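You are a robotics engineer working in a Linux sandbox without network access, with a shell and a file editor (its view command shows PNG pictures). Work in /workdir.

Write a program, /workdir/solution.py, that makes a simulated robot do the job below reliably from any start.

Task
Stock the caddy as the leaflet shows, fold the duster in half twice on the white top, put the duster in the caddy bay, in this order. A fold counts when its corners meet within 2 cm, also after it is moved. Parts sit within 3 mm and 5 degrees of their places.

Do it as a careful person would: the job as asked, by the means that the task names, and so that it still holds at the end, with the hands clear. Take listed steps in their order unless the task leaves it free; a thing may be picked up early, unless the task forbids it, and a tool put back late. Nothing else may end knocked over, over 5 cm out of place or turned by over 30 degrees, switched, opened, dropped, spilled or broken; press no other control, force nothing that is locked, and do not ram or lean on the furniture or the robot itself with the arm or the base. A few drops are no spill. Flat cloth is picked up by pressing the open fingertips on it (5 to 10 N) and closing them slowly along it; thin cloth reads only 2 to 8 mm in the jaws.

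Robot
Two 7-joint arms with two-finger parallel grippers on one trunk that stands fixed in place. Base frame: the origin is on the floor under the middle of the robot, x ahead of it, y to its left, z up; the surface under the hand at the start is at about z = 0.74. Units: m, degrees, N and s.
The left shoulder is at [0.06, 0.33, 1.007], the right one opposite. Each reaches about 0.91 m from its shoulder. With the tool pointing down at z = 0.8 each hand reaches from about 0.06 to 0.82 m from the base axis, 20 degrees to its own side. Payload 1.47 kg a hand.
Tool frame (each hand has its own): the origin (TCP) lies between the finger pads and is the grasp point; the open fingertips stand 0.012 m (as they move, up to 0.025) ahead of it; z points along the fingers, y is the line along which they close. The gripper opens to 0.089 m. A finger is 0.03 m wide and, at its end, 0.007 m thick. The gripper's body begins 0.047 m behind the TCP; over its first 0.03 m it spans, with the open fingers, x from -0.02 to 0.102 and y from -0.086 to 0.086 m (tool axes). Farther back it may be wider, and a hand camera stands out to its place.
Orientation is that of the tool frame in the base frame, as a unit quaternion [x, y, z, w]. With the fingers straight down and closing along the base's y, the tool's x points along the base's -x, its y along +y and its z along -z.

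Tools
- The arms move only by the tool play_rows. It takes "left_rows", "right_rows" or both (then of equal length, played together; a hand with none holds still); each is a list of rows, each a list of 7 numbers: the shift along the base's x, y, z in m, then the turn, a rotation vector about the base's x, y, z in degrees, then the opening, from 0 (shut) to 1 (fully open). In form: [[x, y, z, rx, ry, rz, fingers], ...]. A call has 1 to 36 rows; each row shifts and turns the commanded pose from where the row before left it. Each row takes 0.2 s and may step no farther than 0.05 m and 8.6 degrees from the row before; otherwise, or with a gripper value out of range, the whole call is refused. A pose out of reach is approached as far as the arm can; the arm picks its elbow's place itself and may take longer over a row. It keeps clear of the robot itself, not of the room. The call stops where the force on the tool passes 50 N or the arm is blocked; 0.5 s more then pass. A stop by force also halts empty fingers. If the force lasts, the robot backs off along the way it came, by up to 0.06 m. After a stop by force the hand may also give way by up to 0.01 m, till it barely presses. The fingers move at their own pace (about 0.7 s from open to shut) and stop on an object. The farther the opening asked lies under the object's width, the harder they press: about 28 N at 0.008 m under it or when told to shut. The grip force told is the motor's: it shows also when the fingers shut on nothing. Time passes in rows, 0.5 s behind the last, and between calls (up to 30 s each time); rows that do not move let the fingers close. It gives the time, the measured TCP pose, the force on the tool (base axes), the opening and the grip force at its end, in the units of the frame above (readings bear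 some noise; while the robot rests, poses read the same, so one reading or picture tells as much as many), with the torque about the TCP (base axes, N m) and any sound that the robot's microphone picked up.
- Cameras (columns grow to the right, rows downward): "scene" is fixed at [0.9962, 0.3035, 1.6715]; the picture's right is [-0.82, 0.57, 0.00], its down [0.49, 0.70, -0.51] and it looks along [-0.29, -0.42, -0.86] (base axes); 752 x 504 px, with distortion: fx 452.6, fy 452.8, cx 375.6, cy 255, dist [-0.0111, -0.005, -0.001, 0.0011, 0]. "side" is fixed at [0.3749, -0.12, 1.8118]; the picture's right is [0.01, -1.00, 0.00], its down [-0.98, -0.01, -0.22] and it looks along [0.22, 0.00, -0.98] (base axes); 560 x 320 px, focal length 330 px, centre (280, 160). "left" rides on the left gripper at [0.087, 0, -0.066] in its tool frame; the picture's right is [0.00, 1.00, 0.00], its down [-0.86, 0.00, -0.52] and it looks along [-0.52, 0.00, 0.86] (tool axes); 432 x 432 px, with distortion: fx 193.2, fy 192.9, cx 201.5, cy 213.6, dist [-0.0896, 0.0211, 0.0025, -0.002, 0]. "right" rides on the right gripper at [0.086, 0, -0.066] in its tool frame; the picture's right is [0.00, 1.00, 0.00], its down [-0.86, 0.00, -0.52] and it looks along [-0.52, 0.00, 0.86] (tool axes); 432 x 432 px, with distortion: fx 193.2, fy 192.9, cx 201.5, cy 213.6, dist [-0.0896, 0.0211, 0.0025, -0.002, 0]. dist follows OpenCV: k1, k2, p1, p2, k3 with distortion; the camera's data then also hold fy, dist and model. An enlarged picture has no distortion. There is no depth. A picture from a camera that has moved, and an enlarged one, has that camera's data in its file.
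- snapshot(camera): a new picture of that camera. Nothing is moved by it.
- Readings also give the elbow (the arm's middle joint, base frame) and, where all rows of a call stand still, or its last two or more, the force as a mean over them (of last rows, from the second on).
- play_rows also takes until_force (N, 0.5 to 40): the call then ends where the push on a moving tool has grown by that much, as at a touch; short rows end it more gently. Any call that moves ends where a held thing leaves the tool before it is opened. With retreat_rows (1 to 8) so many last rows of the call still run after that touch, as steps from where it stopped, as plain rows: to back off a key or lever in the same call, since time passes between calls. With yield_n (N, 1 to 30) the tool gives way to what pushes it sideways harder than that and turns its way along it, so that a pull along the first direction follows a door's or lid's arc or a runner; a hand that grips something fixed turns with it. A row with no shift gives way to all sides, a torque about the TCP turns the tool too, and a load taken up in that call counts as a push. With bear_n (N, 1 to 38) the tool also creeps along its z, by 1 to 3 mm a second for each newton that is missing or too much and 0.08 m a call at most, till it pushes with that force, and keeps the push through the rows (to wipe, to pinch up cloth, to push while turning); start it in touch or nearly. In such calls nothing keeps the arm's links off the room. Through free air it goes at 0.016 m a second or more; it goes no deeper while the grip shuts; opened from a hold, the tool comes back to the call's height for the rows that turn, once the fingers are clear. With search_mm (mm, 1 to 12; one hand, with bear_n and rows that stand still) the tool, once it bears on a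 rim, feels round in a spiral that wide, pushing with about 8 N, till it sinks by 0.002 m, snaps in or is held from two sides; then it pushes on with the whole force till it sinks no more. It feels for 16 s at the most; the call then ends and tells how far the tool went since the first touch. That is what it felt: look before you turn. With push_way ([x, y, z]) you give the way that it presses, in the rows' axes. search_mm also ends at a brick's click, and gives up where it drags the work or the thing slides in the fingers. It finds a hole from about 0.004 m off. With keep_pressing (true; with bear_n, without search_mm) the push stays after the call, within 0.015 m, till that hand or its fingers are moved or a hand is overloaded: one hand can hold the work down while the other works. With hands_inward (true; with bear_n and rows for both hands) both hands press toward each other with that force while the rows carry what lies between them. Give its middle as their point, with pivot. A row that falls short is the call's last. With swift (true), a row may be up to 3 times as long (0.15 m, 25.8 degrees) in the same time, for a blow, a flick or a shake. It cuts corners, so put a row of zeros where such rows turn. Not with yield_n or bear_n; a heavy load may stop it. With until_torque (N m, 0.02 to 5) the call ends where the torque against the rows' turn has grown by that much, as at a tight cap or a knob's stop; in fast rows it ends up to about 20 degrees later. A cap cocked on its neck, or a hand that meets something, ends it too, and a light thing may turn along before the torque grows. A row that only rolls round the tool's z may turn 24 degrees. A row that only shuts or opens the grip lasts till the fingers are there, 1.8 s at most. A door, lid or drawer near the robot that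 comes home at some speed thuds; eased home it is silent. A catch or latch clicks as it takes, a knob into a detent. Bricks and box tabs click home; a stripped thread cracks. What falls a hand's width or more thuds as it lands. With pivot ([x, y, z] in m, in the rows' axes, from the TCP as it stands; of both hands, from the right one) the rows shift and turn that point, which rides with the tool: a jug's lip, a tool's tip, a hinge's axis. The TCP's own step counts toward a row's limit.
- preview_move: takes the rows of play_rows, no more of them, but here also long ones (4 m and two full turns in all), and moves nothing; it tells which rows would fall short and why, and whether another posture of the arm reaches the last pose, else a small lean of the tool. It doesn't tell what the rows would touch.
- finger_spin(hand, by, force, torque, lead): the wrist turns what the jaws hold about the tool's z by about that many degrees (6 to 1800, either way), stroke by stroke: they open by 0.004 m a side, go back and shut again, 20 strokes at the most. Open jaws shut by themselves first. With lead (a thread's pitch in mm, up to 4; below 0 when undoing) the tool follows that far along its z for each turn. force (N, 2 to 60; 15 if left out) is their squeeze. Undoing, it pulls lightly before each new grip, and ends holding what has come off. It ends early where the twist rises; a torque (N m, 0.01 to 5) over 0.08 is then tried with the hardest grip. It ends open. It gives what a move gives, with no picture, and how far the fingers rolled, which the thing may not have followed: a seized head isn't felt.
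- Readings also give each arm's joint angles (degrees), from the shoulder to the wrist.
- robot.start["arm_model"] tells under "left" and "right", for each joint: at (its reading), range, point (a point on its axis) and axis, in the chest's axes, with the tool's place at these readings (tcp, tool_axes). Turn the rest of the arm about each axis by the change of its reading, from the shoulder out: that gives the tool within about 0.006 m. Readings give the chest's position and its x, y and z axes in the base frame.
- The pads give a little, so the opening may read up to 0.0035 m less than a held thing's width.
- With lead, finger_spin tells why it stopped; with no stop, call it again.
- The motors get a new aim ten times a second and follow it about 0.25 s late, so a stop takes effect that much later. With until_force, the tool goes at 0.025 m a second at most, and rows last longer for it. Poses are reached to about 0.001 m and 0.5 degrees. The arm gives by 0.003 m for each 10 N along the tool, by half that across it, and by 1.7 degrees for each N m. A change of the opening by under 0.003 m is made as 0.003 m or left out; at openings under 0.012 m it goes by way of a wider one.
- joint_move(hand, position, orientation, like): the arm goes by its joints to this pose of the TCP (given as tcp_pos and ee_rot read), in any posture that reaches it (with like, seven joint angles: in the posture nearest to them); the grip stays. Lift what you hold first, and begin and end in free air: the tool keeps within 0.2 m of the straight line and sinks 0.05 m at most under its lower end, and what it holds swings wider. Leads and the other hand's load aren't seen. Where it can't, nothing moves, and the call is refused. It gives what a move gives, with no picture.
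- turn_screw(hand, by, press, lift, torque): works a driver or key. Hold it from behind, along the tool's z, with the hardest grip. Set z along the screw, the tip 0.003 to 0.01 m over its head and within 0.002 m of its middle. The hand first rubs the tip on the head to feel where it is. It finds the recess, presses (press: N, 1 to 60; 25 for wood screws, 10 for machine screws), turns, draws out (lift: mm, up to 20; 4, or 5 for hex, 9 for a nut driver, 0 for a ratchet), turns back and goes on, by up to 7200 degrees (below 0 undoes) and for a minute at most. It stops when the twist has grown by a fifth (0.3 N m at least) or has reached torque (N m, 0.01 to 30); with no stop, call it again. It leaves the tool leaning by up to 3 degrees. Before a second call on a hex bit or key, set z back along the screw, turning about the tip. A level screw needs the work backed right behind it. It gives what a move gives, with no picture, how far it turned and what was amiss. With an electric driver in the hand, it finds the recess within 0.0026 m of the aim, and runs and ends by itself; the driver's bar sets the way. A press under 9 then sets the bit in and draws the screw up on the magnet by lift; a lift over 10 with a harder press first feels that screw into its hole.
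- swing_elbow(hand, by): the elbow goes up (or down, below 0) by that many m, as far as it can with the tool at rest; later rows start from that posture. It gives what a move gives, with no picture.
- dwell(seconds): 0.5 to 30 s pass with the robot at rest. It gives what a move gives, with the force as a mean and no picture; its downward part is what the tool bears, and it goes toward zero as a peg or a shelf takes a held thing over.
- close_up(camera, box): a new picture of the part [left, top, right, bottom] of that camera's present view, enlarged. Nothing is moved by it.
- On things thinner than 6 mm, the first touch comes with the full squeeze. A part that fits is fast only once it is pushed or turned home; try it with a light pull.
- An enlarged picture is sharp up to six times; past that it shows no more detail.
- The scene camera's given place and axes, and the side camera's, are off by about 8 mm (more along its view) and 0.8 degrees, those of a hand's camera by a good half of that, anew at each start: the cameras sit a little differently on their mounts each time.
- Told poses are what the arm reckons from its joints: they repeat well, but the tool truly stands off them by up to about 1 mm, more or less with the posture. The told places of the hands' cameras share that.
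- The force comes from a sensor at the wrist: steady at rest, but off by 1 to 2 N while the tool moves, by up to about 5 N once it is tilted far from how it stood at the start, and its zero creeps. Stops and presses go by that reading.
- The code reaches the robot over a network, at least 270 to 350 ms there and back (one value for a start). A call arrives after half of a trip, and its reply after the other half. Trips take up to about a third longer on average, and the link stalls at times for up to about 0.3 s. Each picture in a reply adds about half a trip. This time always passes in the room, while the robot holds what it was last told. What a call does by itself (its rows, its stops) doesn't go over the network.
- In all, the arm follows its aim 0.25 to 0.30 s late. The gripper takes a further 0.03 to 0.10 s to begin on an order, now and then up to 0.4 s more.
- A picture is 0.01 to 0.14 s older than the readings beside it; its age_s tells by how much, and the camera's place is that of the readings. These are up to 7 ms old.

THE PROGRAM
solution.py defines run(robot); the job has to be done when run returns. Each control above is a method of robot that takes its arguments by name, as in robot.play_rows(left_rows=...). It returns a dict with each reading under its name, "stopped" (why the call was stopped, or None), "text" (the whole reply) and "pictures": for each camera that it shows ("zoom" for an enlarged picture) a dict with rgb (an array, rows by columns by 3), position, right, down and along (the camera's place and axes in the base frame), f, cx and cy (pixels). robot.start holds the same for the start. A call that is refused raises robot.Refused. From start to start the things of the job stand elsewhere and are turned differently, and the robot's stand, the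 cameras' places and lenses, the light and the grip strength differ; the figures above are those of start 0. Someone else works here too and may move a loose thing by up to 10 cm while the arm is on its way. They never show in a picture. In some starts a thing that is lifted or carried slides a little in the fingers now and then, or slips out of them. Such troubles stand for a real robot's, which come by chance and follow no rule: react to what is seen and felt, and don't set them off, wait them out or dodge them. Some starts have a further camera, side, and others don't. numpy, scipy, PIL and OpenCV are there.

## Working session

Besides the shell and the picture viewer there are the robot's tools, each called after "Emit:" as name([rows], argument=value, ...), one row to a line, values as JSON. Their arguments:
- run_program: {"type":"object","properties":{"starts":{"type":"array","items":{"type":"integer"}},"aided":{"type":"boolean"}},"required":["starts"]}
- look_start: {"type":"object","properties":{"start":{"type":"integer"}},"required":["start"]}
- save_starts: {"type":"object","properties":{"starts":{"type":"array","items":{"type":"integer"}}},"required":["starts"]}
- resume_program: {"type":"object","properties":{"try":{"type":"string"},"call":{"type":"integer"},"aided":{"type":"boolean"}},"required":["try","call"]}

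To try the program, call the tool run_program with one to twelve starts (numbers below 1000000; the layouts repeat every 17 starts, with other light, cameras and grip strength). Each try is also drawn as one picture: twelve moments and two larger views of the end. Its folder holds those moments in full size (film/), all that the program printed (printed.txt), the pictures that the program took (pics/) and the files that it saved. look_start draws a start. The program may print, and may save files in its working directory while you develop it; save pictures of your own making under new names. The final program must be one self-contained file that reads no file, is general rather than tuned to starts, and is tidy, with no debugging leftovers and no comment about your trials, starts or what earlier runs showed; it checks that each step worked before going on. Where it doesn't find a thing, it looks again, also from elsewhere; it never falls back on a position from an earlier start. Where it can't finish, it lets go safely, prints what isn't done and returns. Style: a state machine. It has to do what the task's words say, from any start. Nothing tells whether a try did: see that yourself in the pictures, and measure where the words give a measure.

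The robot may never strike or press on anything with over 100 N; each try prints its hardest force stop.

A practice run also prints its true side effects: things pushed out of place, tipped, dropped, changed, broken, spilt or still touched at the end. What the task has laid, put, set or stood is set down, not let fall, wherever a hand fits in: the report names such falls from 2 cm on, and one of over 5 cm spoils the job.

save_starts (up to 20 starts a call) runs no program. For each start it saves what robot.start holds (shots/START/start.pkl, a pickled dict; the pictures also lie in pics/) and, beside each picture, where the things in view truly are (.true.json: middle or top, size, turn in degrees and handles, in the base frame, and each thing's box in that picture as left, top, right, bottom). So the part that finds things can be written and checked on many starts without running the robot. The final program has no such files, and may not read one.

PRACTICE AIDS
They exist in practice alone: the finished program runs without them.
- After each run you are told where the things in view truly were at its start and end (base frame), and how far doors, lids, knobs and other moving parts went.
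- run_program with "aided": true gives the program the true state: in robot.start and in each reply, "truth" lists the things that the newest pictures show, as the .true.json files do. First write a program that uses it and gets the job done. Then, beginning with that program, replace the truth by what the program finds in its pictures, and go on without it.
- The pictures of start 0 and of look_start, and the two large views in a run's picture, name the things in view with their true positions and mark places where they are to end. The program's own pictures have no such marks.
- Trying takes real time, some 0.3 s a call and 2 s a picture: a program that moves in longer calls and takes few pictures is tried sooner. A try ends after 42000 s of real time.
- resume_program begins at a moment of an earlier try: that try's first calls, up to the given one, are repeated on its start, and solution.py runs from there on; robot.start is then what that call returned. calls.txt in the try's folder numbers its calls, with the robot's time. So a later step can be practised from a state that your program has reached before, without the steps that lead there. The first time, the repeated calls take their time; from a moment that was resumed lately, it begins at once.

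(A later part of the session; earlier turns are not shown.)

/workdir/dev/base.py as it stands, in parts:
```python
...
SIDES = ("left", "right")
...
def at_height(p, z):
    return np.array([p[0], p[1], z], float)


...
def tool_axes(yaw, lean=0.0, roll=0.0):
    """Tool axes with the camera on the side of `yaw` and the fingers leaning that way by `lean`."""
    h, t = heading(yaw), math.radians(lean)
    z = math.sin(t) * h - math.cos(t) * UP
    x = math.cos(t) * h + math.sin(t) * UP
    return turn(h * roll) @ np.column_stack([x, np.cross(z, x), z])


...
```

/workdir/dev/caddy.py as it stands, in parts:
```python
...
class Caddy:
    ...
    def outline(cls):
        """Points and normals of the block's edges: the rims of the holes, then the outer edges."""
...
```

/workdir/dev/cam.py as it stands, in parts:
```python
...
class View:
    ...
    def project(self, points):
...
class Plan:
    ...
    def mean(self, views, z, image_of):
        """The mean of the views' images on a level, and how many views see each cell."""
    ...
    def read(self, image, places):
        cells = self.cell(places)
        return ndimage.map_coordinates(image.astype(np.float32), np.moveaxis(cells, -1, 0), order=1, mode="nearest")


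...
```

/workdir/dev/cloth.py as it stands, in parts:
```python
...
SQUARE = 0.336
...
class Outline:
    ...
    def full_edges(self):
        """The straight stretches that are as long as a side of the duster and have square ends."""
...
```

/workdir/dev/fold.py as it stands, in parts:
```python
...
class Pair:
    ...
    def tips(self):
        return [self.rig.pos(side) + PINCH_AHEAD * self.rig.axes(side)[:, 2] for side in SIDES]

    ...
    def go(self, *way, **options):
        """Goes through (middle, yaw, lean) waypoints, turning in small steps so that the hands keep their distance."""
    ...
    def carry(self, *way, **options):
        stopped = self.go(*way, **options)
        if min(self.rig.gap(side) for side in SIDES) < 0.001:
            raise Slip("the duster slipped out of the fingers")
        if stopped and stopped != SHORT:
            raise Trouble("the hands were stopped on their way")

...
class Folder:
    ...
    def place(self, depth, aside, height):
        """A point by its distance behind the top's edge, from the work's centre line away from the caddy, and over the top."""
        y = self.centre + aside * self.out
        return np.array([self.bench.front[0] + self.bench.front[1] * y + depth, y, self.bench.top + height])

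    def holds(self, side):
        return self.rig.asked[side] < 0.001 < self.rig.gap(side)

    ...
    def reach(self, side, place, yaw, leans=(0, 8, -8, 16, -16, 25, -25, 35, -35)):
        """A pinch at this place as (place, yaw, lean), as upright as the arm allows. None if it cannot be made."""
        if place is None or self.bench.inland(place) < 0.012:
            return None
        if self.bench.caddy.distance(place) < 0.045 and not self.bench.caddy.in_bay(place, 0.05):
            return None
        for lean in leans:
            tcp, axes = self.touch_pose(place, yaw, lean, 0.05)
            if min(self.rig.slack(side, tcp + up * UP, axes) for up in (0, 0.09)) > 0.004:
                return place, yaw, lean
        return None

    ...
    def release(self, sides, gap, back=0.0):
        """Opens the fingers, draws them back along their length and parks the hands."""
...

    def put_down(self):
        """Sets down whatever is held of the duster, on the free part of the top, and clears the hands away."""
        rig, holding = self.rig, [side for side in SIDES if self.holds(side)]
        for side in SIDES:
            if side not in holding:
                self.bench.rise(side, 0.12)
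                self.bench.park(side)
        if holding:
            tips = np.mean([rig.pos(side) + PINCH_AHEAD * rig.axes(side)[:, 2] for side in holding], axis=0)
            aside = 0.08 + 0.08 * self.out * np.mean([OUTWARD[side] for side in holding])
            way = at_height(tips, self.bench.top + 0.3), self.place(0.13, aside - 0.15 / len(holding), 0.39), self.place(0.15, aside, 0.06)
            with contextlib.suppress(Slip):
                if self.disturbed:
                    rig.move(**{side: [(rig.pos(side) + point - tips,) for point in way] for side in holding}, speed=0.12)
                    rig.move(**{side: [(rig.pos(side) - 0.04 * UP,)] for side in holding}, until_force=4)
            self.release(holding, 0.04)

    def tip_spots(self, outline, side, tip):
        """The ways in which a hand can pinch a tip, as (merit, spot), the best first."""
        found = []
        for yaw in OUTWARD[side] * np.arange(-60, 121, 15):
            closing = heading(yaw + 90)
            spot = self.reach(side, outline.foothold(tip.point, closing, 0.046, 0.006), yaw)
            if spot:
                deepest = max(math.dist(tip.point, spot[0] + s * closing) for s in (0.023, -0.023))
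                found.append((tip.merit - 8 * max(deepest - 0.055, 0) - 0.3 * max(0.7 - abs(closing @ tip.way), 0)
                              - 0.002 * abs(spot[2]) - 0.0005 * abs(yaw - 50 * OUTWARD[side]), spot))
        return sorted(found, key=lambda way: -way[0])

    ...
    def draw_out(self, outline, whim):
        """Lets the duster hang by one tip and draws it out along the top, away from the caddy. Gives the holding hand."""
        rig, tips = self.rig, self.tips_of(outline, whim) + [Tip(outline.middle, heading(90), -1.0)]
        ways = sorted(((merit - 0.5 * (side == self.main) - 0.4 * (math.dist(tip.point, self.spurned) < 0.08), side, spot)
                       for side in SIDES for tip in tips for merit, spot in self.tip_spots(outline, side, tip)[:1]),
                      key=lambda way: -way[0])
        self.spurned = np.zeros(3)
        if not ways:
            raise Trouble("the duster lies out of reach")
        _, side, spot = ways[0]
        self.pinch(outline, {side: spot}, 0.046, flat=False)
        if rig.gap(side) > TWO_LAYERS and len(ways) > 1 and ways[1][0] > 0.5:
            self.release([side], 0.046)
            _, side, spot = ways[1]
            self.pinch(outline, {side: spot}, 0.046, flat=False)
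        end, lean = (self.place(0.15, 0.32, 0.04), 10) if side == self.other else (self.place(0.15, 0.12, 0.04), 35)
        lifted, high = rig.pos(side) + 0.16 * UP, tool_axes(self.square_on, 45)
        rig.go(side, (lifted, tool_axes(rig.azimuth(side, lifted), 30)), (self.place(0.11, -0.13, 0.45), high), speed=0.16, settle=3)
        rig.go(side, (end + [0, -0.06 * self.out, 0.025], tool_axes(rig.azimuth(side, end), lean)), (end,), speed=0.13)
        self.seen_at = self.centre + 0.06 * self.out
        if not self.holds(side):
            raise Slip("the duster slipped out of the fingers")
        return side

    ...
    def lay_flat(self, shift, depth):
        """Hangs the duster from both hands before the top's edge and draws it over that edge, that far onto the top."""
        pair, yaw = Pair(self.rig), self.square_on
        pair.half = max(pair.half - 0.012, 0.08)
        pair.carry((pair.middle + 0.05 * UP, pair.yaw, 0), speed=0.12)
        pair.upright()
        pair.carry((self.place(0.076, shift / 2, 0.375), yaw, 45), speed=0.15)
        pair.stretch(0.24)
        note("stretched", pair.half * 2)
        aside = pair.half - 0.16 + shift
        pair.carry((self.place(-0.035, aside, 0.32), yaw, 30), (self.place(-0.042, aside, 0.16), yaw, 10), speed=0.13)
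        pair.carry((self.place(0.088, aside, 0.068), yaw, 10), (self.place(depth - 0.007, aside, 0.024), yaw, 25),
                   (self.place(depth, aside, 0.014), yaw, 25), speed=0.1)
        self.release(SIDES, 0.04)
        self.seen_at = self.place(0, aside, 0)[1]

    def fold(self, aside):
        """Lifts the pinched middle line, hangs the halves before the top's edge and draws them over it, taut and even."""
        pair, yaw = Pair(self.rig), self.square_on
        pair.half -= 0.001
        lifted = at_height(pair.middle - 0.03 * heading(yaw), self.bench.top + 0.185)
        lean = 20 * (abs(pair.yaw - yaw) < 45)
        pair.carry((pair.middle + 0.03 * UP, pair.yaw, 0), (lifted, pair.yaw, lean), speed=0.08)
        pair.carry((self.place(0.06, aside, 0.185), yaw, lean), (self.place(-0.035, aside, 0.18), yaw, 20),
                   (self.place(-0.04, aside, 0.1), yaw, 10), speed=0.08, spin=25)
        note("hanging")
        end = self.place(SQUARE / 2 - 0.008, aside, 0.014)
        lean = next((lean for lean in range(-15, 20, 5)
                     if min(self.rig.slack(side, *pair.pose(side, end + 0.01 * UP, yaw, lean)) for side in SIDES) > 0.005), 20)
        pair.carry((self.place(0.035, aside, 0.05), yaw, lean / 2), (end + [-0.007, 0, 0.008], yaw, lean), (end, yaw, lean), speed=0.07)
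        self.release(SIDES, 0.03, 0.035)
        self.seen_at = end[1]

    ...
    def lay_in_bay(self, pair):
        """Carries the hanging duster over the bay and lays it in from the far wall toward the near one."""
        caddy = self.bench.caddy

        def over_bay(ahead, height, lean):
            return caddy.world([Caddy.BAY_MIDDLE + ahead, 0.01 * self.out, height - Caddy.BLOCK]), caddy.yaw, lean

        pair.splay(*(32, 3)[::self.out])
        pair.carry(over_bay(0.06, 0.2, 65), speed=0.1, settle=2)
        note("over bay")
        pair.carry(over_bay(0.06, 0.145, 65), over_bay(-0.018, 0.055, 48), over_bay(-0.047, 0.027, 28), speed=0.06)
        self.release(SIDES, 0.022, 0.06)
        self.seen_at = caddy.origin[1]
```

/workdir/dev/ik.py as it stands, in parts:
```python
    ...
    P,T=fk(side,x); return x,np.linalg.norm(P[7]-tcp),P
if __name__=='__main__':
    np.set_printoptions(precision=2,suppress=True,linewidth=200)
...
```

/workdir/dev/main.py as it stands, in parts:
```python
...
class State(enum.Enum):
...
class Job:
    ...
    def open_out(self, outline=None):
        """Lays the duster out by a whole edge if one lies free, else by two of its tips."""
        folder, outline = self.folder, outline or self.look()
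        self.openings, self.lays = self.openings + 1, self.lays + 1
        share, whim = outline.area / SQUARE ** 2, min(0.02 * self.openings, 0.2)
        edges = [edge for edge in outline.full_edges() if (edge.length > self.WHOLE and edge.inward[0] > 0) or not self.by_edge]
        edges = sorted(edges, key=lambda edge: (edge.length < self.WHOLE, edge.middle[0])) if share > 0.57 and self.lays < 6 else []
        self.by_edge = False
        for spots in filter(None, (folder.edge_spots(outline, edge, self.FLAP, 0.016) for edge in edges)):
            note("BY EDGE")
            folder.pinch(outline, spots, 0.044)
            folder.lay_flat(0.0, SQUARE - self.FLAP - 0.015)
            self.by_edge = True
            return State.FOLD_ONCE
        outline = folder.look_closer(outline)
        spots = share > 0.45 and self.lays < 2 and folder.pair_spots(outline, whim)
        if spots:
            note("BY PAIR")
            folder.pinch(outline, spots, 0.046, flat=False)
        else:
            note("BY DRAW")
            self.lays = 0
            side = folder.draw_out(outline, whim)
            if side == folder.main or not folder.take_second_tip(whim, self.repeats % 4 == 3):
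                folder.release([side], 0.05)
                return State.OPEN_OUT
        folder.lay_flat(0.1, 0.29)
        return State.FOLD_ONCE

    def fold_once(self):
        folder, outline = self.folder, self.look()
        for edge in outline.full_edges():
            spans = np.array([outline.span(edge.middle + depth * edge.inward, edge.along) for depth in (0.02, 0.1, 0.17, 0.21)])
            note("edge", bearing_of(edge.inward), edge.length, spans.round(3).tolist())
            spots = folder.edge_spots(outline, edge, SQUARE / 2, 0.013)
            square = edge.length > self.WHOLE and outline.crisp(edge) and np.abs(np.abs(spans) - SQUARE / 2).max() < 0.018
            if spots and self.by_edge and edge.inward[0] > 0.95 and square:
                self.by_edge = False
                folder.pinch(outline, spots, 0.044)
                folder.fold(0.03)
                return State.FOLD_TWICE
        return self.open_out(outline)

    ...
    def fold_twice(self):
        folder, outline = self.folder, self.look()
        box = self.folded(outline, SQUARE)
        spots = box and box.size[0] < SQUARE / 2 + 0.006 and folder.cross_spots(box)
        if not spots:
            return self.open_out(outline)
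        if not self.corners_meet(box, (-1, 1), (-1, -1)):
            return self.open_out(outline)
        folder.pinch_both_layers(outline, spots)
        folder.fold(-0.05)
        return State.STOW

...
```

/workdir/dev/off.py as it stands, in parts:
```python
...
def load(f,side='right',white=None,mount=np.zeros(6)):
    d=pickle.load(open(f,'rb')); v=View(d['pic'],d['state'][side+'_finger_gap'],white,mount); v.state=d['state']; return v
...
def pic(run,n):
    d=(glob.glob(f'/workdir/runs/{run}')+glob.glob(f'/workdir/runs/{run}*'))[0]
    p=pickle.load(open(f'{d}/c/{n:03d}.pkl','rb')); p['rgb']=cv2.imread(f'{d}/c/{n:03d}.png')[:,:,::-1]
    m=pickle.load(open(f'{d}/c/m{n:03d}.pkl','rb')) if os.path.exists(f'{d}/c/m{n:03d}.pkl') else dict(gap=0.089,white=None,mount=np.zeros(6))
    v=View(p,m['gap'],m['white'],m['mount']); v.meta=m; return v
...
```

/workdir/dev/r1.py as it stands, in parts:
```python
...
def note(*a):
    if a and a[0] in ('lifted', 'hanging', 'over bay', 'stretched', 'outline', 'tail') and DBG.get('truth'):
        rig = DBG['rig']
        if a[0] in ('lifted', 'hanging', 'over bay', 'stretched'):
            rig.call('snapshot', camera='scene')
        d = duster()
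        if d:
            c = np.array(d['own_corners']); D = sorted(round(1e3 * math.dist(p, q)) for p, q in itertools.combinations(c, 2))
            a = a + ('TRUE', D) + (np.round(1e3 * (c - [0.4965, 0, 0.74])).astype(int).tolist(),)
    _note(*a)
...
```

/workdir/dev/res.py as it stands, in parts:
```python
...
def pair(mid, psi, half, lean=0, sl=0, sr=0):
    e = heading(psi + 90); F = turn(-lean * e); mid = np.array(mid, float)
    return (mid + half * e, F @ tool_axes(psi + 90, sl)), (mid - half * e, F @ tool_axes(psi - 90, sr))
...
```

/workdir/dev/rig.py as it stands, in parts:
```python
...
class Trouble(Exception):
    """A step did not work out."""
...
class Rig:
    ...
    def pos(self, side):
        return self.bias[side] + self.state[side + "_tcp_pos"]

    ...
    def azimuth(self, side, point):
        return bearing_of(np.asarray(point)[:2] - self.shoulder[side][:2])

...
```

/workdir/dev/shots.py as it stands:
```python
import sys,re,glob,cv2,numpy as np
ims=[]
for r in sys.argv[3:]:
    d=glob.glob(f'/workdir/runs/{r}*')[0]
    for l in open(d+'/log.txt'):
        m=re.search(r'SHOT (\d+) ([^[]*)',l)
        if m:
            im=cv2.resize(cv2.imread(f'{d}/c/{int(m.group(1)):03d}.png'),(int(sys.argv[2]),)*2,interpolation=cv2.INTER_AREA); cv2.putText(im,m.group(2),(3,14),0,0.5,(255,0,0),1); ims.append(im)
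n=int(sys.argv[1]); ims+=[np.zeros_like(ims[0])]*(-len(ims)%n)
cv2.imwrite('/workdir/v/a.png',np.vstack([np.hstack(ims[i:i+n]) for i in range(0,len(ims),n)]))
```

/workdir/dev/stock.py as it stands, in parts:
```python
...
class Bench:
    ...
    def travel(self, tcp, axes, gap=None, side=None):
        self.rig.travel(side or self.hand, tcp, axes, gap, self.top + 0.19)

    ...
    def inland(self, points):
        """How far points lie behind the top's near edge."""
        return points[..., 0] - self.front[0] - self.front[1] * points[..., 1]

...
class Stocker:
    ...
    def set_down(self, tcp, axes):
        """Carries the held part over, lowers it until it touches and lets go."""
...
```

```bash
cd /workdir/dev; python3 shots.py 3 330 073; ./lj 073
```

```text
 # STATE FOLD_TWICE 586.5
279 t589.9/4 |r[.505 .119 .978]  g88.8/0 J[43,19,10,99,-36,49,73] 
 # outline .49 True [.584 .049] TRUE [2,8,335,336,339,340] [[7,-120,3],[6,-119,1],[8,220,1],[8,216,8]]
 # box [.584 .049] -.269 [.165 .333] [.17 .338] .003
281 joint t592.5/6 |l[.458 .329 1.079]  g30.0/0 J[7,-39,-5,143,-6,45,5] 
282 t594.2/7 |r[.513 .049 .847]  g44.4/0 J[40,22,3,116,-50,28,85] 
283 t597.8/9 |l[.655 .049 .844]  g44.1/0 J[19,45,9,73,-7,63,28] 
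 # pinch left [.654 .049 ] -.269 0 1.0
 # pinch right [.513 .049] -.269 30.0 1.0
286 t601.2/14 |l[.654 .048 .771]  g44.1/0 J[20,50,8,76,-8,55,29] 
287 t602.9/18 |l[.654 .047 .765]  g44.1/1 J[10,53,23,75,-22,56,37] 
288 t606.1/35 |l[.655 .048 .766]  g3.9/27 J[8,54,25,75,-24,56,38] 
289 t607.9/44 |l[.653 .048 .768]  g3.9/28 J[8,53,25,75,-24,57,38] 
 # gaps [.003]
 # SHOT 290 gaps [2,8,325,327,329,331] [[23,-115,2],[22,-113,1],[25,216,1],[25,212,8]]
291 t610.7/56 |l[.681 .048 .779]  g3.9/28 J[10,58,24,64,-23,63,35] 
 # towed
 # SHOT 292 towed [2,8,287,288,291,292] [[28,-95,3],[27,-94,2],[29,197,1],[29,193,8]]
293 t613.3/68 |r[.541 .049 .777]  g44.4/0 J[42,34,-2,110,-56,22,91] 
294 t621.4/106 |r[.541 .049 .777]  g4.5/28 J[42,34,-2,110,-56,22,91] 
 # gaps [.003,.004]
 # SHOT 295 gaps [2,9,260,260,266,266] [[21,-83,3],[21,-83,1],[20,183,1],[20,177,8]]
296 t625.1/128 |l[.650 .048 .946]  g3.9/28 J[10,42,27,63,-18,78,34] |r[.512 .049 .944]  g4.5/28 J[38,12,8,114,-38,38,72] 
297 t633.3/179 |l[.453 .033 .861]  g3.9/28 J[21,8,18,129,-14,36,140] |r[ .452 -.104 .858]  g4.5/28 J[19,-1,6,144,58,27,-119] 
 # hanging TRUE [5,6,9,11,12,13] [[-30,-120,-46],[-32,-121,-51],[-37,-124,-53],[-42,-125,-45]]
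 # SHOT 299 hanging [5,6,9,11,12,13] [[-30,-120,-46],[-32,-121,-51],[-37,-124,-53],[-42,-125,-45]]
300 t638.7/216 |l[.660 .034 .776]  g3.9/28 J[19,65,14,47,-9,78,119] |r[ .661 -.103 .778]  g5.7/28 J[11,50,0,78,36,62,-97] 
301 t642.0/234 |l[.660 .034 .776]  g30.0/0 J[19,65,14,47,-9,78,119] |r[ .661 -.103 .781]  g29.7/0 J[11,50,0,77,36,63,-96] 
302 t644.8/241 |l[.665 .034 .866]  g30.0/0 J[21,68,13,27,-8,95,118] |r[ .665 -.121 .866]  g29.7/0 J[9,43,0,76,34,70,-93] ['left (row 6: the arm is stretched; short by .008 m and .0 degrees)']
303 joint t648.2/243 |l[.629 .369 1.080]  g30.0/0 J[13,-4,-17,114,2,40,-5] 
304 joint t651.0/245 |r[ .630 -.370 1.080]  g29.7/0 J[15,-4,-19,114,2,40,-5] 
 # STATE STOW 651.0
305 t654.5/247 |r[ .504 -.03 .979 ]  g88.8/0 J[25,-2,14,126,-32,36,62] 
 # outline .25 True [ .602 -.040] TRUE [4,7,10,11,11,11] [[37,-130,2],[26,-127,1],[26,-130,4],[29,-130,10]]
 # SHOT 306 laid [4,7,10,11,11,11] [[37,-130,2],[26,-127,1],[26,-130,4],[29,-130,10]]
 # box [ .602 -.040] 4.663 [.170 .165] [.175 .169] .002
 # SHOT 307 laid [4,7,10,11,11,11] [[37,-130,2],[26,-127,1],[26,-130,4],[29,-130,10]]
```

View /workdir/v/a.png

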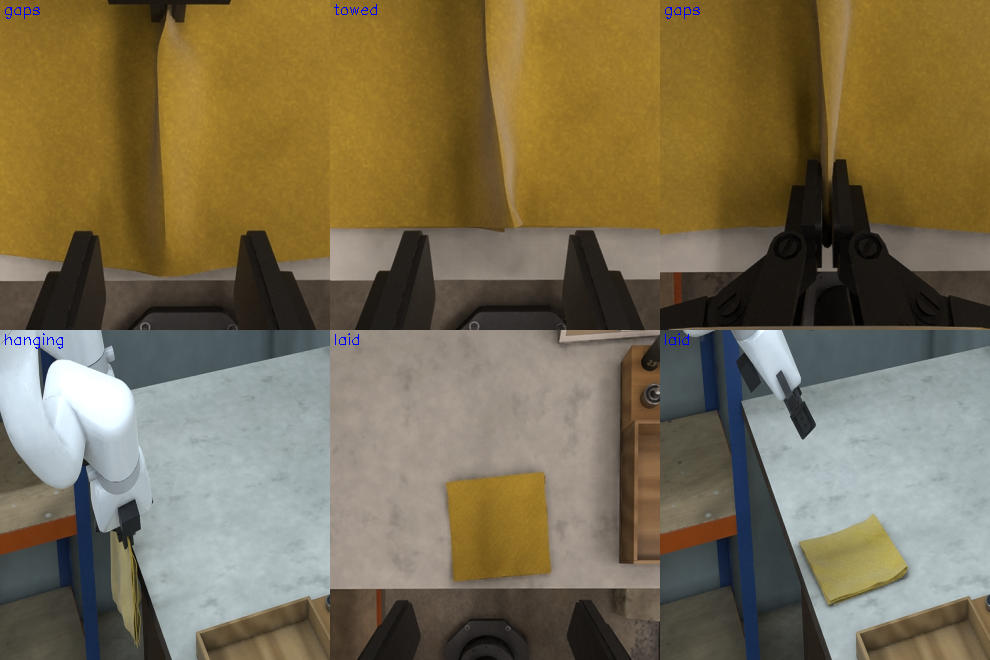

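```bash
cd /workdir/dev; ./ll 065_start48 "" 200 | awk '/^87[0-9] /{p=1} p{print} /^90[3-9] /{exit}' | head -48; echo; ./ll 065_start49 "" 200 | awk '/^53[0-9] /{p=1} p{print} /^55[3-9] /{exit}' | head -34
```

```text
870 t2070.8/3938 |l[.554 .205 1.130] F[ .8 -2.3 .2] g2.8/21 |r[ .554 -.062 1.129] F[-.8 1.2 . ] g3.6/19 
871 t2072.6/3945 |l[.554 .217 1.130] F[ .3 -3.9 .8] g2.8/21 |r[ .554 -.075 1.131] F[-1. 3. .2] g3.6/19 TOUCH 
 # stretched .284 TRUE [84,242,259,261,263,311] [[18,-47,306][65,-86,248][83,117,117][76,203,363]]
873 t2076.3/3958 |l[.447 .246 .921] F[ .5 -1.7 .1] g2.8/21 |r[ .448 -.038 .919] F[-.5 2.1 -.9] g3.6/20 
874 t2081.1/3974 |l[.775 .245 .772] F[ .3 -3. .5] g2.8/21 |r[ .775 -.039 .773] F[-.9 1.9 .2] g3.6/19 
875 t2083.7/3982 |l[.774 .246 .772] F[ .3 -2.1 .3] g40.3/0 |r[ .775 -.039 .773] F[-.8 1. -.2] g39.5/0 
876 t2085.8/3985 |l[.774 .245 .853 ] F[ .6 -2.5 .2] g40.3/0 |r[ .775 -.039 .853] F[-.9 .8 -.6] g39.5/0 
877 joint t2088.4/3987 |l[.631 .369 1.078] F[ .2 -2. .6] g40.3/0 
878 joint t2091.6/3988 |r[ .630 -.368 1.08 ] F[-.8 1. .2] g39.5/0 
 # STATE FOLD_ONCE 2091.6
879 t2095.6/3991 |r[.501 .101 .979] F[-.7 1. . ] g88.8/0 
880 pic right 
 # outline .64 True [.705 .096] TRUE [47,223,233,258,270,314] [[182,5,2][150,-29,1][39,176,1][285,254,8]]
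 # edge -69.488 .300 [[-.15,.15][-.15,.121][-.15,.089][-.148,.071]]
 # edge 175.673 .345 [[-.169,.167][-.132,.183][-.099,.195][-.082,.124]]
 # crisp [-.016 -.004]
 # BY EDGE
881 joint t2098.0/3993 |l[.460 .329 1.079] F[ .6 -2.2 .4] g40.3/0 
882 t2101.4/3994 |r[ .538 -.004 .884] F[-.6 1.2 -.2] g44.0/0 
883 t2103.9/3996 |r[.537 .045 .852 ] F[-.5 1.4 -1. ] g44.0/0 
884 t2106.3/3997 |r[.565 .126 .844] F[-.5 1. -.7] g44.0/0 ['right hand out of reach,approached as far as the arm can: row 3 (row 3: joint 7 at its end (1 is at the shoulder); short by .009 m and .0 de
885 t2108.1/3998 |r[.564 .127 .854 ] F[-.4 .9 -.7] g44.0/0 ['right hand out of reach,approached as far as the arm can: row 1 (row 1: joint 7 at its end (1 is at the shoulder); short by .032 m and .0 d
886 joint t2115.4/4002 |r[.567 .135 .930] F[-.4 .9 -.6] g44.0/0 
887 t2116.7/4003 |r[.570 .134 .844] F[-.7 1.1 .4] g44.0/0 
888 t2119.8/4004 |l[.822 .229 .848] F[-.2 -1.8 .5] g43.1/0 
889 pic left 
 # pinch left [.819 .228] 20.511 25 .917
890 pic right 
 # pinch right [.568 .134] -159.488 0 1.0
891 t2123.2/4008 |l[.821 .231 .775] F[ .1 -2.1 -.1] g43.1/0 |r[.568 .134 .771] F[-.4 1. -.6] g44.0/0 
892 t2124.6/4012 |l[.822 .230 .768] F[-.7 -2.1 3.6] g43.7/0 |r[.569 .135 .765] F[-2. -.4 5.6] g44.5/1 
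893 t2132.7/4041 |l[.823 .231 .769] F[-1.5 -.8 8.2] g7.3/6 |r[.57 .136 .766] F[-.7 1.6 7.9] g2.5/25 
894 t2134.5/4049 |l[.821 .231 .770] F[ .1 -2. .7] g2.5/28 |r[.568 .134 .767] F[ . 1.5 -.1] g2.5/25 
 # gaps [.002,.002]
895 t2136.1/4056 |l[.810 .227 .817] F[ .1 -2.3 .2] g2.5/28 |r[.579 .139 .819] F[-.4 1.1 -.6] g2.5/25 
896 t2137.9/4064 |l[.798 .228 .848] F[-.2 -2.1 . ] g2.5/28 |r[.572 .106 .855] F[-.2 .9 -.7] g2.5/25 ['left hand out of reach,approached as far as the arm can: row 4 (row 4: the arm is stretched; short
897 t2144.9/4092 |l[.715 .239 .945 ] F[-.3 -3.4 .2] g2.5/28 |r[ .566 -.004 .949] F[-.1 1.8 -.4] g2.5/26 TOUCH 
 # stretched .278 TRUE [47,147,170,244,283,288] [[142,30,34][150,-4,2][68,-22,150][188,235,158]]
899 t2148.4/4105 |l[.510 .163 1.048] F[ .3 -2.5 .8] g2.5/27 |r[ .483 -.097 1.038 ] F[-.7 1. -.1] g2.5/25 ['right hand out of reach,approached as far as the arm can: row 10 (row 10: joint 7 at its end 
900 t2149.4/4108 |l[.515 .161 1.029] F[ .1 -2.3 .8] g2.5/28 |r[ .484 -.098 1.034] F[-.6 1. -.2] g2.5/26 ['right hand out of reach,approached as far as the arm can: row 1 (row 1: joint 7 at its end (1 
901 t2151.9/4114 |l[.515 .161 1.029] F[ . -2.3 .7] g40.0/0 |r[ .484 -.098 1.035 ] F[-.6 1.1 . ] g40.0/0 
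902 t2153.3/4115 |l[.515 .161 1.062 ] F[ .4 -1.8 .6] g40.0/0 |r[ .482 -.097 1.049] F[-.7 1. . ] g40.0/0 ['right hand out of reach,approached as far as the arm can: row 3 (row 3: joint 7 at its end (1 
903 joint t2156.5/4117 |l[.630 .370 1.079] F[ .4 -2.3 .1] g40.0/0 

530 t1282.9/2457 |r[.654 .048 .771 ] F[ . -.8 -.3] g44.7/0 
531 t1284.3/2461 |r[.655 .048 .765] F[-2.1 -1.8 6.1] g45.2/1 
532 t1287.7/2481 |r[.656 .048 .766] F[ .7 -.6 7.2] g4.0/28 
533 t1289.7/2493 |r[.654 .047 .767] F[ . -.5 .1] g3.5/28 
 # gaps [.003]
534 t1291.3/2503 |l[.520 .046 .775] F[-.4 -.2 .5] g44.7/0 
535 t1292.8/2511 |l[.521 .045 .768] F[-1.8 .1 7.5] g45.2/1 
536 t1296.1/2529 |l[.522 .045 .770] F[-.1 .7 7.1] g3.2/27 
537 t1298.0/2540 |l[.521 .046 .773] F[1.7 .3 .3] g3.2/28 
 # gaps [.003]
538 t1301.4/2554 |l[.491 .046 .944] F[ .1 .2 -.1] g3.2/28 |r[.623 .047 .946] F[-1.1 -.6 -1.1] g3.5/28 
539 t1307.3/2583 |l[.502 .052 .944] F[ .1 -1.6 .3] g3.2/28 |r[ .546 -.073 .945] F[-1.1 1.1 -.6] g3.5/28 ['left hand out of reach,approached as far as the arm can: row 19 (row 19: joint 7 at its end (1
 # hanging TRUE [12,14,22,27,35,38] [[14,83,46][23,63,30][22,75,27][16,86,60]]
541 t1308.9/2590 |l[.502 .052 .943] F[ .3 -2. . ] g3.2/28 |r[ .544 -.074 .933] F[-.9 1.4 -.4] g3.5/28 ['left hand out of reach,approached as far as the arm can: row 1 (row 1: joint 7 at its end (1 is 
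542 t1310.9/2596 |l[.501 .053 .943] F[-.7 -.3 .4] g29.5/0 |r[ .545 -.074 .932] F[-.5 -.8 -.3] g30.0/0 
543 t1312.2/2598 |l[.494 .063 .965] F[-.6 . .2] g30.0/0 |r[ .536 -.077 .966] F[-.4 -.7 -.4] g30.0/0 ['left hand out of reach,approached as far as the arm can: row 2 (row 2: joint 7 at its end (1 is at
544 joint t1315.0/2600 |l[.49 .075 1.076] F[-.4 . .2] g30.0/0 
545 joint t1319.3/2602 |l[.629 .37 1.079] F[-.5 .1 .2] g30.0/0 
546 joint t1322.5/2604 |r[ .630 -.370 1.080] F[-.8 -.8 . ] g30.0/0 
 # STATE STOW 1322.5
547 t1325.9/2606 |r[ .502 -.030 .979] F[-.7 -.4 -.1] g88.7/0 
548 pic right 
549 t1328.5/2608 |r[.612 .141 .977] F[-.5 -.5 -.5] g88.7/0 
550 pic right 
551 t1332.4/2611 |r[ .453 -.078 .979] F[-.7 -1.1 -.1] g88.7/0 
552 pic right 
553 t1336.0/2614 |r[ .551 -.375 .979] F[-.8 -1.4 -.4] g88.7/0 
```

```bash
cd /workdir/dev; cat > sh.py <<'EOF'
import sys,glob,re,collections,math
C=collections.Counter()
for d in sorted(sum((glob.glob(f'/workdir/runs/{r}*') for r in sys.argv[1:]),[])):
    st=by='';last='';pins=[]
    for l in open(d+'/log.txt'):
        if '# STATE' in l: st=l.split()[2]; by='';last='';pins=[]
        elif '# BY' in l: by=l.split()[2]
        elif l.startswith('  #'):
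            last=l.split()[1]
            if last=='pinch':
                m=re.search(r'pinch (\w+) \[ *(\S+) +(\S+) *\] (\S+)',l); o=1 if m[1]=='left' else -1
                pins.append(round(o*(float(m[4])-math.degrees(math.atan2(float(m[3])-o*.33,float(m[2])-.06)))))
            if last=='TROUBLE': C[('TROUBLE',st,l[12:60].strip())]+=1
        m=re.search(r"(\w+) hand out of reach.*?\(row \d+: ([^;(]*).*?short by ([\d.]+) m and ([\d.]+)",l)
        if m and st not in('STOCK','FIND_CADDY','CHECK_STOCK'):
            C[(st[:6],by,last,m[1],m[2].strip())]+=1
            if 'joint' in m[2] and re.search(r'g[1-9]\.\d/',l): print(d[-2:],l.split()[0],st[:6],by,last,m[1],m[2],m[3],pins)
        if 'REFUSED' in l: C[('REFUSED',st,by)]+=1
for k,v in sorted(C.items()): print(v,*k)
EOF
python3 sh.py 065 | cut -c1-130
```

```text
43 444 FOLD_T  gaps left joint 7 at its end  0.003 [32, 206]
43 446 FOLD_T  hanging left joint 7 at its end  0.012 [32, 206]
48 899 FOLD_O EDGE stretched right joint 7 at its end  0.017 [28, 202]
48 900 FOLD_O EDGE stretched right joint 7 at its end  0.016 [28, 202]
49 539 FOLD_T  gaps left joint 7 at its end  0.002 [32, 206]
49 541 FOLD_T  hanging left joint 7 at its end  0.013 [32, 206]
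51 392 FOLD_T  gaps left joint 7 at its end  0.003 [32, 205]
51 394 FOLD_T  hanging left joint 7 at its end  0.012 [32, 205]
11 FOLD_O  hanging right the arm is stretched
2 FOLD_O DRAW gaps right the arm is stretched
2 FOLD_O EDGE crisp right joint 7 at its end
1 FOLD_O EDGE gaps left the arm is stretched
3 FOLD_O EDGE stretched right joint 7 at its end
2 FOLD_O PAIR gaps left the arm is stretched
2 FOLD_O PAIR gaps right the arm is stretched
1 FOLD_O PAIR tips right the arm is stretched
1 FOLD_T  CORNER left the arm would meet the other arm
3 FOLD_T  gaps left joint 7 at its end
6 FOLD_T  hanging left joint 7 at its end
4 FOLD_T  hanging right the arm is stretched
1 OPEN_O DRAW gaps right the arm is stretched
3 REFUSED FOLD_TWICE 
2 TROUBLE FOLD_ONCE the duster was not found
1 TROUBLE FOLD_TWICE a pose was not reached
22 TROUBLE FOLD_TWICE the fingers did not get hold of both layers
1 TROUBLE OPEN_OUT something slipped out of the fingers
41 TROUBLE OPEN_OUT the duster was not found
1 TROUBLE STOCK a capacitor would not go into its place
2 TROUBLE STOCK a part was no longer where it had been seen
2 TROUBLE STOCK something slipped out of the fingers
2 TROUBLE STOCK the fingers did not close on the part
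3 TROUBLE STOW the duster was not found
```

```bash
cd /workdir/dev; cat seq.py; python3 seq.py 065 | cut -c1-700
```

```text
import sys,glob,re
for d in sorted(glob.glob(f'/workdir/runs/{sys.argv[1]}_*'),key=lambda d:int(d.split('start')[-1])):
    out=[];st='';pic=0
    for l in open(d+'/log.txt'):
        m=re.match(r'(\d+) pic right',l)
        if m: pic=m.group(1)
        if not l.startswith('  #'): continue
        w=l.split()
        if w[1]=='STATE': st=w[2]
        elif w[1]=='outline':
            D=re.search(r'TRUE \[(.*?)\]',l); D=D and [int(x) for x in D.group(1).split(',')]
            if st in('OPEN_OUT','FOLD_ONCE'): out.append(f'{pic}:{w[2][1:]}')
            elif st=='FOLD_TWICE': out.append(f'F1@{pic}{D[:2] if D else ""}'.replace(' ',''))
            else: out.append(f'{st[:2]}@{pic}[{D[-1] if D else ""}]')
        elif w[1]=='VARIANT': out.append('v'+w[3][2:])
        elif w[1]=='SUCCESS': out.append('OK')
        elif w[1]=='BY': out[-1]+=w[2][0]
        elif w[1]=='TROUBLE' and st not in('STOCK','FIND_CADDY','CHECK_STOCK'): out.append('!'+'_'.join(w[3:5]))
    print(d.split('start')[-1],' '.join(out))
42 199:.21D 230:.6P 253:.71D 285:.61D 317:.54P 340:.82E 361:.78 F1@380[4,5] !fingers_did 417:.44D 448:.5D 480:.4D 512:.5D 554:.38D 596:.27D 617:.27D 638:.21D 670:.59P 693:.65E 714:.78 F1@733[5,7] !fingers_did 769:.44D 800:.71D 832:.33D 864:.59D 906:.86E 927:.79 F1@946[5,13] !fingers_did 979:.44D
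43 177:.21D 208:.51P 231:.54D 269:.48D 290:.3D 311:.28D 332:.24D 374:.72E 395:.8 F1@414[8,13] ST@453[44]D 479:.3D 500:.34D 531:.32D 563:.44D 595:.32D 627:.8E 648:.79 F1@667[11,20] ST@703[146]D 735:.62D 772:.62D 804:.36D 836:.49D 868:.39D 889:.26D
44 181:.21D 212:.56P 240:.78E 261:.8 F1@280[2,8] !fingers_did 315:.43D 356:.81E 377:.79 F1@396[7,20] ST@432[23] ST@447[21] CH@466[28] OK 474:.25D 489:.25D 519:.37D 540:.31D 572:.3D 603:.39D 635:.35D 656:.24D 693:.45P 719:.7D 751:.56P 774:.8E 795:.79E 816:.79 F1@835[4,11] !fingers_did 868:.46D 894:.24D 924:.39D 945:.29D
45 184:.21D 215:.31D 236:.31D 267:.28D 288:.37D 320:.73E 341:.8 F1@360[4,6] !fingers_did 393:.47D 434:.74E 455:.79 F1@474[7,10] !fingers_did 510:.45D 540:.29D 561:.32D 582:.34D 614:.83E 635:.79 F1@654[2,6] !fingers_did 687:.45D 717:.29D 738:.32D 770:.65P 793:.8E 814:.78 F1@833[5,8] !fingers_did 866:.45D 886:.42D 918:.67E 939:.78E
46 179:.21D 210:.7E 231:.8 F1@250[5,11] ST@286[24] ST@301[21] CH@320[34] OK 328:.26D 343:.22D 363:.32D 400:.65E 423:.68D 444:.34D 465:.3D 497:.64P 525:.71E 546:.68D 578:.61E 599:.8D 631:.78D 663:.84E 684:.8 F1@703[6,10] !fingers_did 736:.45D 756:.42D 798:.38D 819:.31D 856:.38D 888:.37D
47 192:.21D 223:.44D 255:.84E 276:.78 F1@295[3,14] !fingers_did 328:.44D 348:.37D 369:.37D 405:.28D 437:.55P 460:.85E 481:.79 F1@500[5,11] !pose_was F1@523[5,11] !fingers_did 560:.45D 601:.8E 622:.81E 643:.79 F1@662[10,22] ST@697[35] ST@711[31] CH@730[26] OK 738:.26D 759:.2D 790:.43D 822:.35D 854:.31D 886:.56P 909:.8E 930:.81 F1@949[5,5] !fingers_did 985:.43D 1015:.41D 1036:.26D
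48 261:.21D 281:.33D 302:.33D 323:.39D 355:.73E 376:.79 F1@395[5,8] !fingers_did 428:.45D 448:.35D 480:.66E 501:.77 F1@520[6,7] !fingers_did 556:.44D 587:.58P 610:.44D 642:.45D 674:.58E 695:.74E 716:.78 F1@735[8,9] ST@771[18] ST@786[18] CH@805[15] OK 813:.27D 828:.16D 848:.37D 880:.64E !duster_was !duster_was !duster_was !duster_was !duster_was !duster_was !duster_was !duster_was !duster_was !duster_was !duster_was !duster_was !duster_was !duster_was !duster_was !duster_was !duster_was !duster_was !duster_was !duster_was !duster_was !duster_was
49 183:.21D 214:.45D 235:.32D 266:.33D 298:.69E 319:.8D 361:.48D 382:.3D 414:.34D 446:.55P 469:.83E 490:.79 F1@509[3,14] !duster_was !duster_was !duster_was !duster_was !duster_was !duster_was !duster_was !duster_was !duster_was !duster_was !duster_was !duster_was !duster_was !duster_was !duster_was !duster_was !duster_was !duster_was !duster_was !duster_was !duster_was !duster_was !duster_was !duster_was
50 183:.21D 203:.35D 235:.35D 277:.67P 300:.8E 321:.78 F1@340[3,8] ST@376[29] ST@391[29] CH@410[35] OK 418:.26D 434:.23D 454:.3D 486:.5D 507:.29D 528:.35D 549:.28D 581:.31D 613:.26D 645:.3D 677:.78E 698:.78 F1@717[10,18] !fingers_did 750:.44D 791:.68E 812:.77 F1@831[7,11] ST@867[152]D 888:.37D 909:.34D 941:.48D
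51 196:.21D 216:.26D 237:.3D 258:.22D 290:.46D 322:.63E 343:.79 F1@362[9,12] ST@401[134]D 422:.2D 443:.35D 475:.66D 507:.45D 539:.64D 571:.46D 613:.57D 655:.51P 678:.59D 710:.74D 747:.42D 779:.29D 811:.82E 834:.78E 855:.8E
52 201:.21D 232:.67E 253:.78 F1@272[4,10] !fingers_did 308:.45D 338:.32D 360:.39D 392:.67E 413:.78E 434:.79 F1@453[9,10] !fingers_did 493:.45D 513:.4D 534:.36D !slipped_out 565:.24D 607:.29D 628:.3D 649:.21D 680:.27D 712:.32D 744:.92P 767:.74E 788:.78 F1@807[6,10] !fingers_did 840:.46D 871:.94D 903:.59E 924:.8 F1@943[1,11] !fingers_did 976:.46D
53 310:.21D 341:.57E 362:.81 F1@381[6,7] !fingers_did 414:.45D 434:.37D 456:.38D 477:.3D 519:.46P 542:.5D 563:.26D 584:.23D 605:.29D 626:.25D 658:.55P 681:.83E 702:.8 F1@721[6,10] !fingers_did 758:.46D 778:.43D 810:.75E 836:.69D 868:.62P 891:.75D 923:.67D 954:.35D
```

```bash
cd /workdir/dev; python3 - <<'EOF'
s=open('fold.py').read()
# joint range
s=s.replace('''        if place is None or self.bench.inland(place) < 0.012:
            return None
''','''        if place is None or self.bench.inland(place) < 0.012 or abs(yaw - self.rig.azimuth(side, place)) > 172:
            return None
''')
a=s.index('    def put_down'); b=s.index('    def tip_spots')
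s=s[:a]+'''    def set_down(self, pair, way, speed, gap, back=0.0):
        """Carries the duster to its place and lets go of it there, but nowhere else."""
        pair.carry(*way, speed=speed)
        if math.dist(np.mean(pair.tips(), axis=0), pair.middle) > 0.02:
            raise Trouble("the hands did not get to where the duster is laid")
        self.release(SIDES, gap, back)

    def trail(self, side):
        """Lets the duster hang from one hand and draws it out along the top, away from the caddy."""
        rig, high = self.rig, (self.place(0.11, -0.13, 0.45), tool_axes(self.square_on, 45))
        end, lean = (self.place(0.15, 0.32, 0.04), 10) if side == self.other else (self.place(0.15, 0.12, 0.04), 35)
        lifted = at_height(rig.pos(side), max(rig.pos(side)[2], self.bench.top + 0.19))
        if rig.go(side, (lifted, tool_axes(rig.azimuth(side, lifted), 30)), high, speed=0.16, settle=3):
            self.bench.travel(*high, side=side)
        way = (end + [0, -0.06 * self.out, 0.025], tool_axes(rig.azimuth(side, end), lean)), (end,)
        if rig.go(side, *way, speed=0.13):
            self.bench.travel(end, way[0][1], side=side)
        self.seen_at = self.centre + 0.06 * self.out

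    def put_down(self):
        """Lays whatever is held of the duster on the free part of the top, by one hand, and clears the hands away."""
        keepers = [side for side in (self.other, self.main) if self.holds(side) and self.disturbed][:1]
        for side in SIDES:
            if side not in keepers:
                self.release([side], max(self.rig.asked[side], 0.04))
        for side in keepers:
            with contextlib.suppress(Slip):
                self.trail(side)
            self.release([side], 0.05)

'''+s[b:]
a=s.index("        end, lean = (self.place(0.15, 0.32, 0.04), 10) if side == self.other else (self.place(0.15, 0.12, 0.04), 35)\n        lifted, high"); b=s.index("        if not self.holds(side):\n            raise Slip")
s=s[:a]+"        self.trail(side)\n"+s[b:]
s=s.replace('''        pair.carry((self.place(0.088, aside, 0.068), yaw, 10), (self.place(depth - 0.007, aside, 0.024), yaw, 25),
                   (self.place(depth, aside, 0.014), yaw, 25), speed=0.1)
        self.release(SIDES, 0.04)
''','''        self.set_down(pair, [(self.place(0.088, aside, 0.068), yaw, 10), (self.place(depth - 0.007, aside, 0.024), yaw, 25),
                             (self.place(depth, aside, 0.014), yaw, 25)], 0.1, 0.04)
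''')
s=s.replace('''        pair.carry((self.place(0.035, aside, 0.05), yaw, lean / 2), (end + [-0.007, 0, 0.008], yaw, lean), (end, yaw, lean), speed=0.07)
        self.release(SIDES, 0.03, 0.035)
''','''        way = (self.place(0.035, aside, 0.05), yaw, lean / 2), (end + [-0.007, 0, 0.008], yaw, lean), (end, yaw, lean)
        self.set_down(pair, way, 0.07, 0.03, 0.035)
''')
s=s.replace("def fold(self, aside):","def fold(self, aside, height):").replace("end = self.place(SQUARE / 2 - 0.008, aside, 0.014)","end = self.place(SQUARE / 2 - 0.008, aside, height)")
s=s.replace('''        pair.carry(over_bay(0.06, 0.145, 65), over_bay(-0.018, 0.055, 48), over_bay(-0.047, 0.027, 28), speed=0.06)
        self.release(SIDES, 0.022, 0.06)
''','''        self.set_down(pair, [over_bay(0.06, 0.145, 65), over_bay(-0.018, 0.055, 48), over_bay(-0.047, 0.027, 28)], 0.06, 0.022, 0.06)
''')
open('fold.py','w').write(s)
s=open('main.py').read()
s=s.replace("folder.fold(0.03)","folder.fold(0.03, 0.014)").replace("folder.fold(-0.05)","folder.fold(-0.05, 0.018)")
s=s.replace("if share > 0.57 and self.lays < 6 else []","if spread and self.lays < 6 else []")
s=s.replace("""        edges = [edge for edge in outline.full_edges() if (edge.length""","""        spread = share > 0.57 or (self.state is State.FOLD_TWICE and share > 0.45)
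        edges = [edge for edge in outline.full_edges() if (edge.length""")
open('main.py','w').write(s)
EOF
cat > cn.py <<'EOF'
exec(open('off.py').read())
import re
def corners(*runs):
    out=[]
    for d in sorted(sum((glob.glob(f'/workdir/runs/{r}*') for r in runs),[])):
        n=0
        for l in open(d+'/log.txt'):
            m=re.match(r'(\d+) pic',l)
            if m: n=int(m[1])
            m=re.search(r'CORNER (\w+) (\[.*?\]) (\S+) (\S+) (\S+)',l)
            if m:
                t=pickle.load(open(f'{d}/c/m{n:03d}.pkl','rb'))['truth']; c=np.array([x for x in t if x['name']=='duster'][0]['own_corners'])
                xy=np.array(eval(m[2])); k=2 if m[1]=='FOLD_TWICE' else 4
                c=c[np.argsort(np.linalg.norm(c[:,:2]-xy,axis=1))[:k]]
                out.append(dict(run=os.path.basename(d),n=n,state=m[1],xy=xy,bis=float(m[3]),yaw=float(m[4]),steep=int(m[5]),c=c,D=round(1e3*max(math.dist(a,b) for a in c for b in c))))
    return out
if __name__=='__main__':
    L=[x for x in corners(sys.argv[1]) if eval(sys.argv[2],{},x)]
    L=sorted(L,key=lambda x:-x['D'])[:int(sys.argv[3])]; ims=[]; S=int(sys.argv[5])
    for x in L:
        v=pic(x['run'],x['n']); im=cv2.imread(f"/workdir/runs/{x['run']}/c/{x['n']:03d}.png")
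        for u in v.project(x['c']): cv2.circle(im,tuple(int(a) for a in u),3,(0,0,255),1)
        im=cv2.resize(im,(S,S),interpolation=cv2.INTER_AREA); cv2.putText(im,f"{x['run'][-2:]}/{x['n']} {x['state'][:2]} {x['steep']} D{x['D']}",(3,14),0,0.5,(255,0,0),1); ims.append(im)
    n=int(sys.argv[4]); ims+=[np.zeros_like(ims[0])]*(-len(ims)%n)
    cv2.imwrite('/workdir/v/a.png',np.vstack([np.hstack(ims[i:i+n]) for i in range(0,len(ims),n)]))
EOF
python3 cn.py 065 "state!='FOLD_TWICE'" 20 5 300
```

```text
(no output)
```

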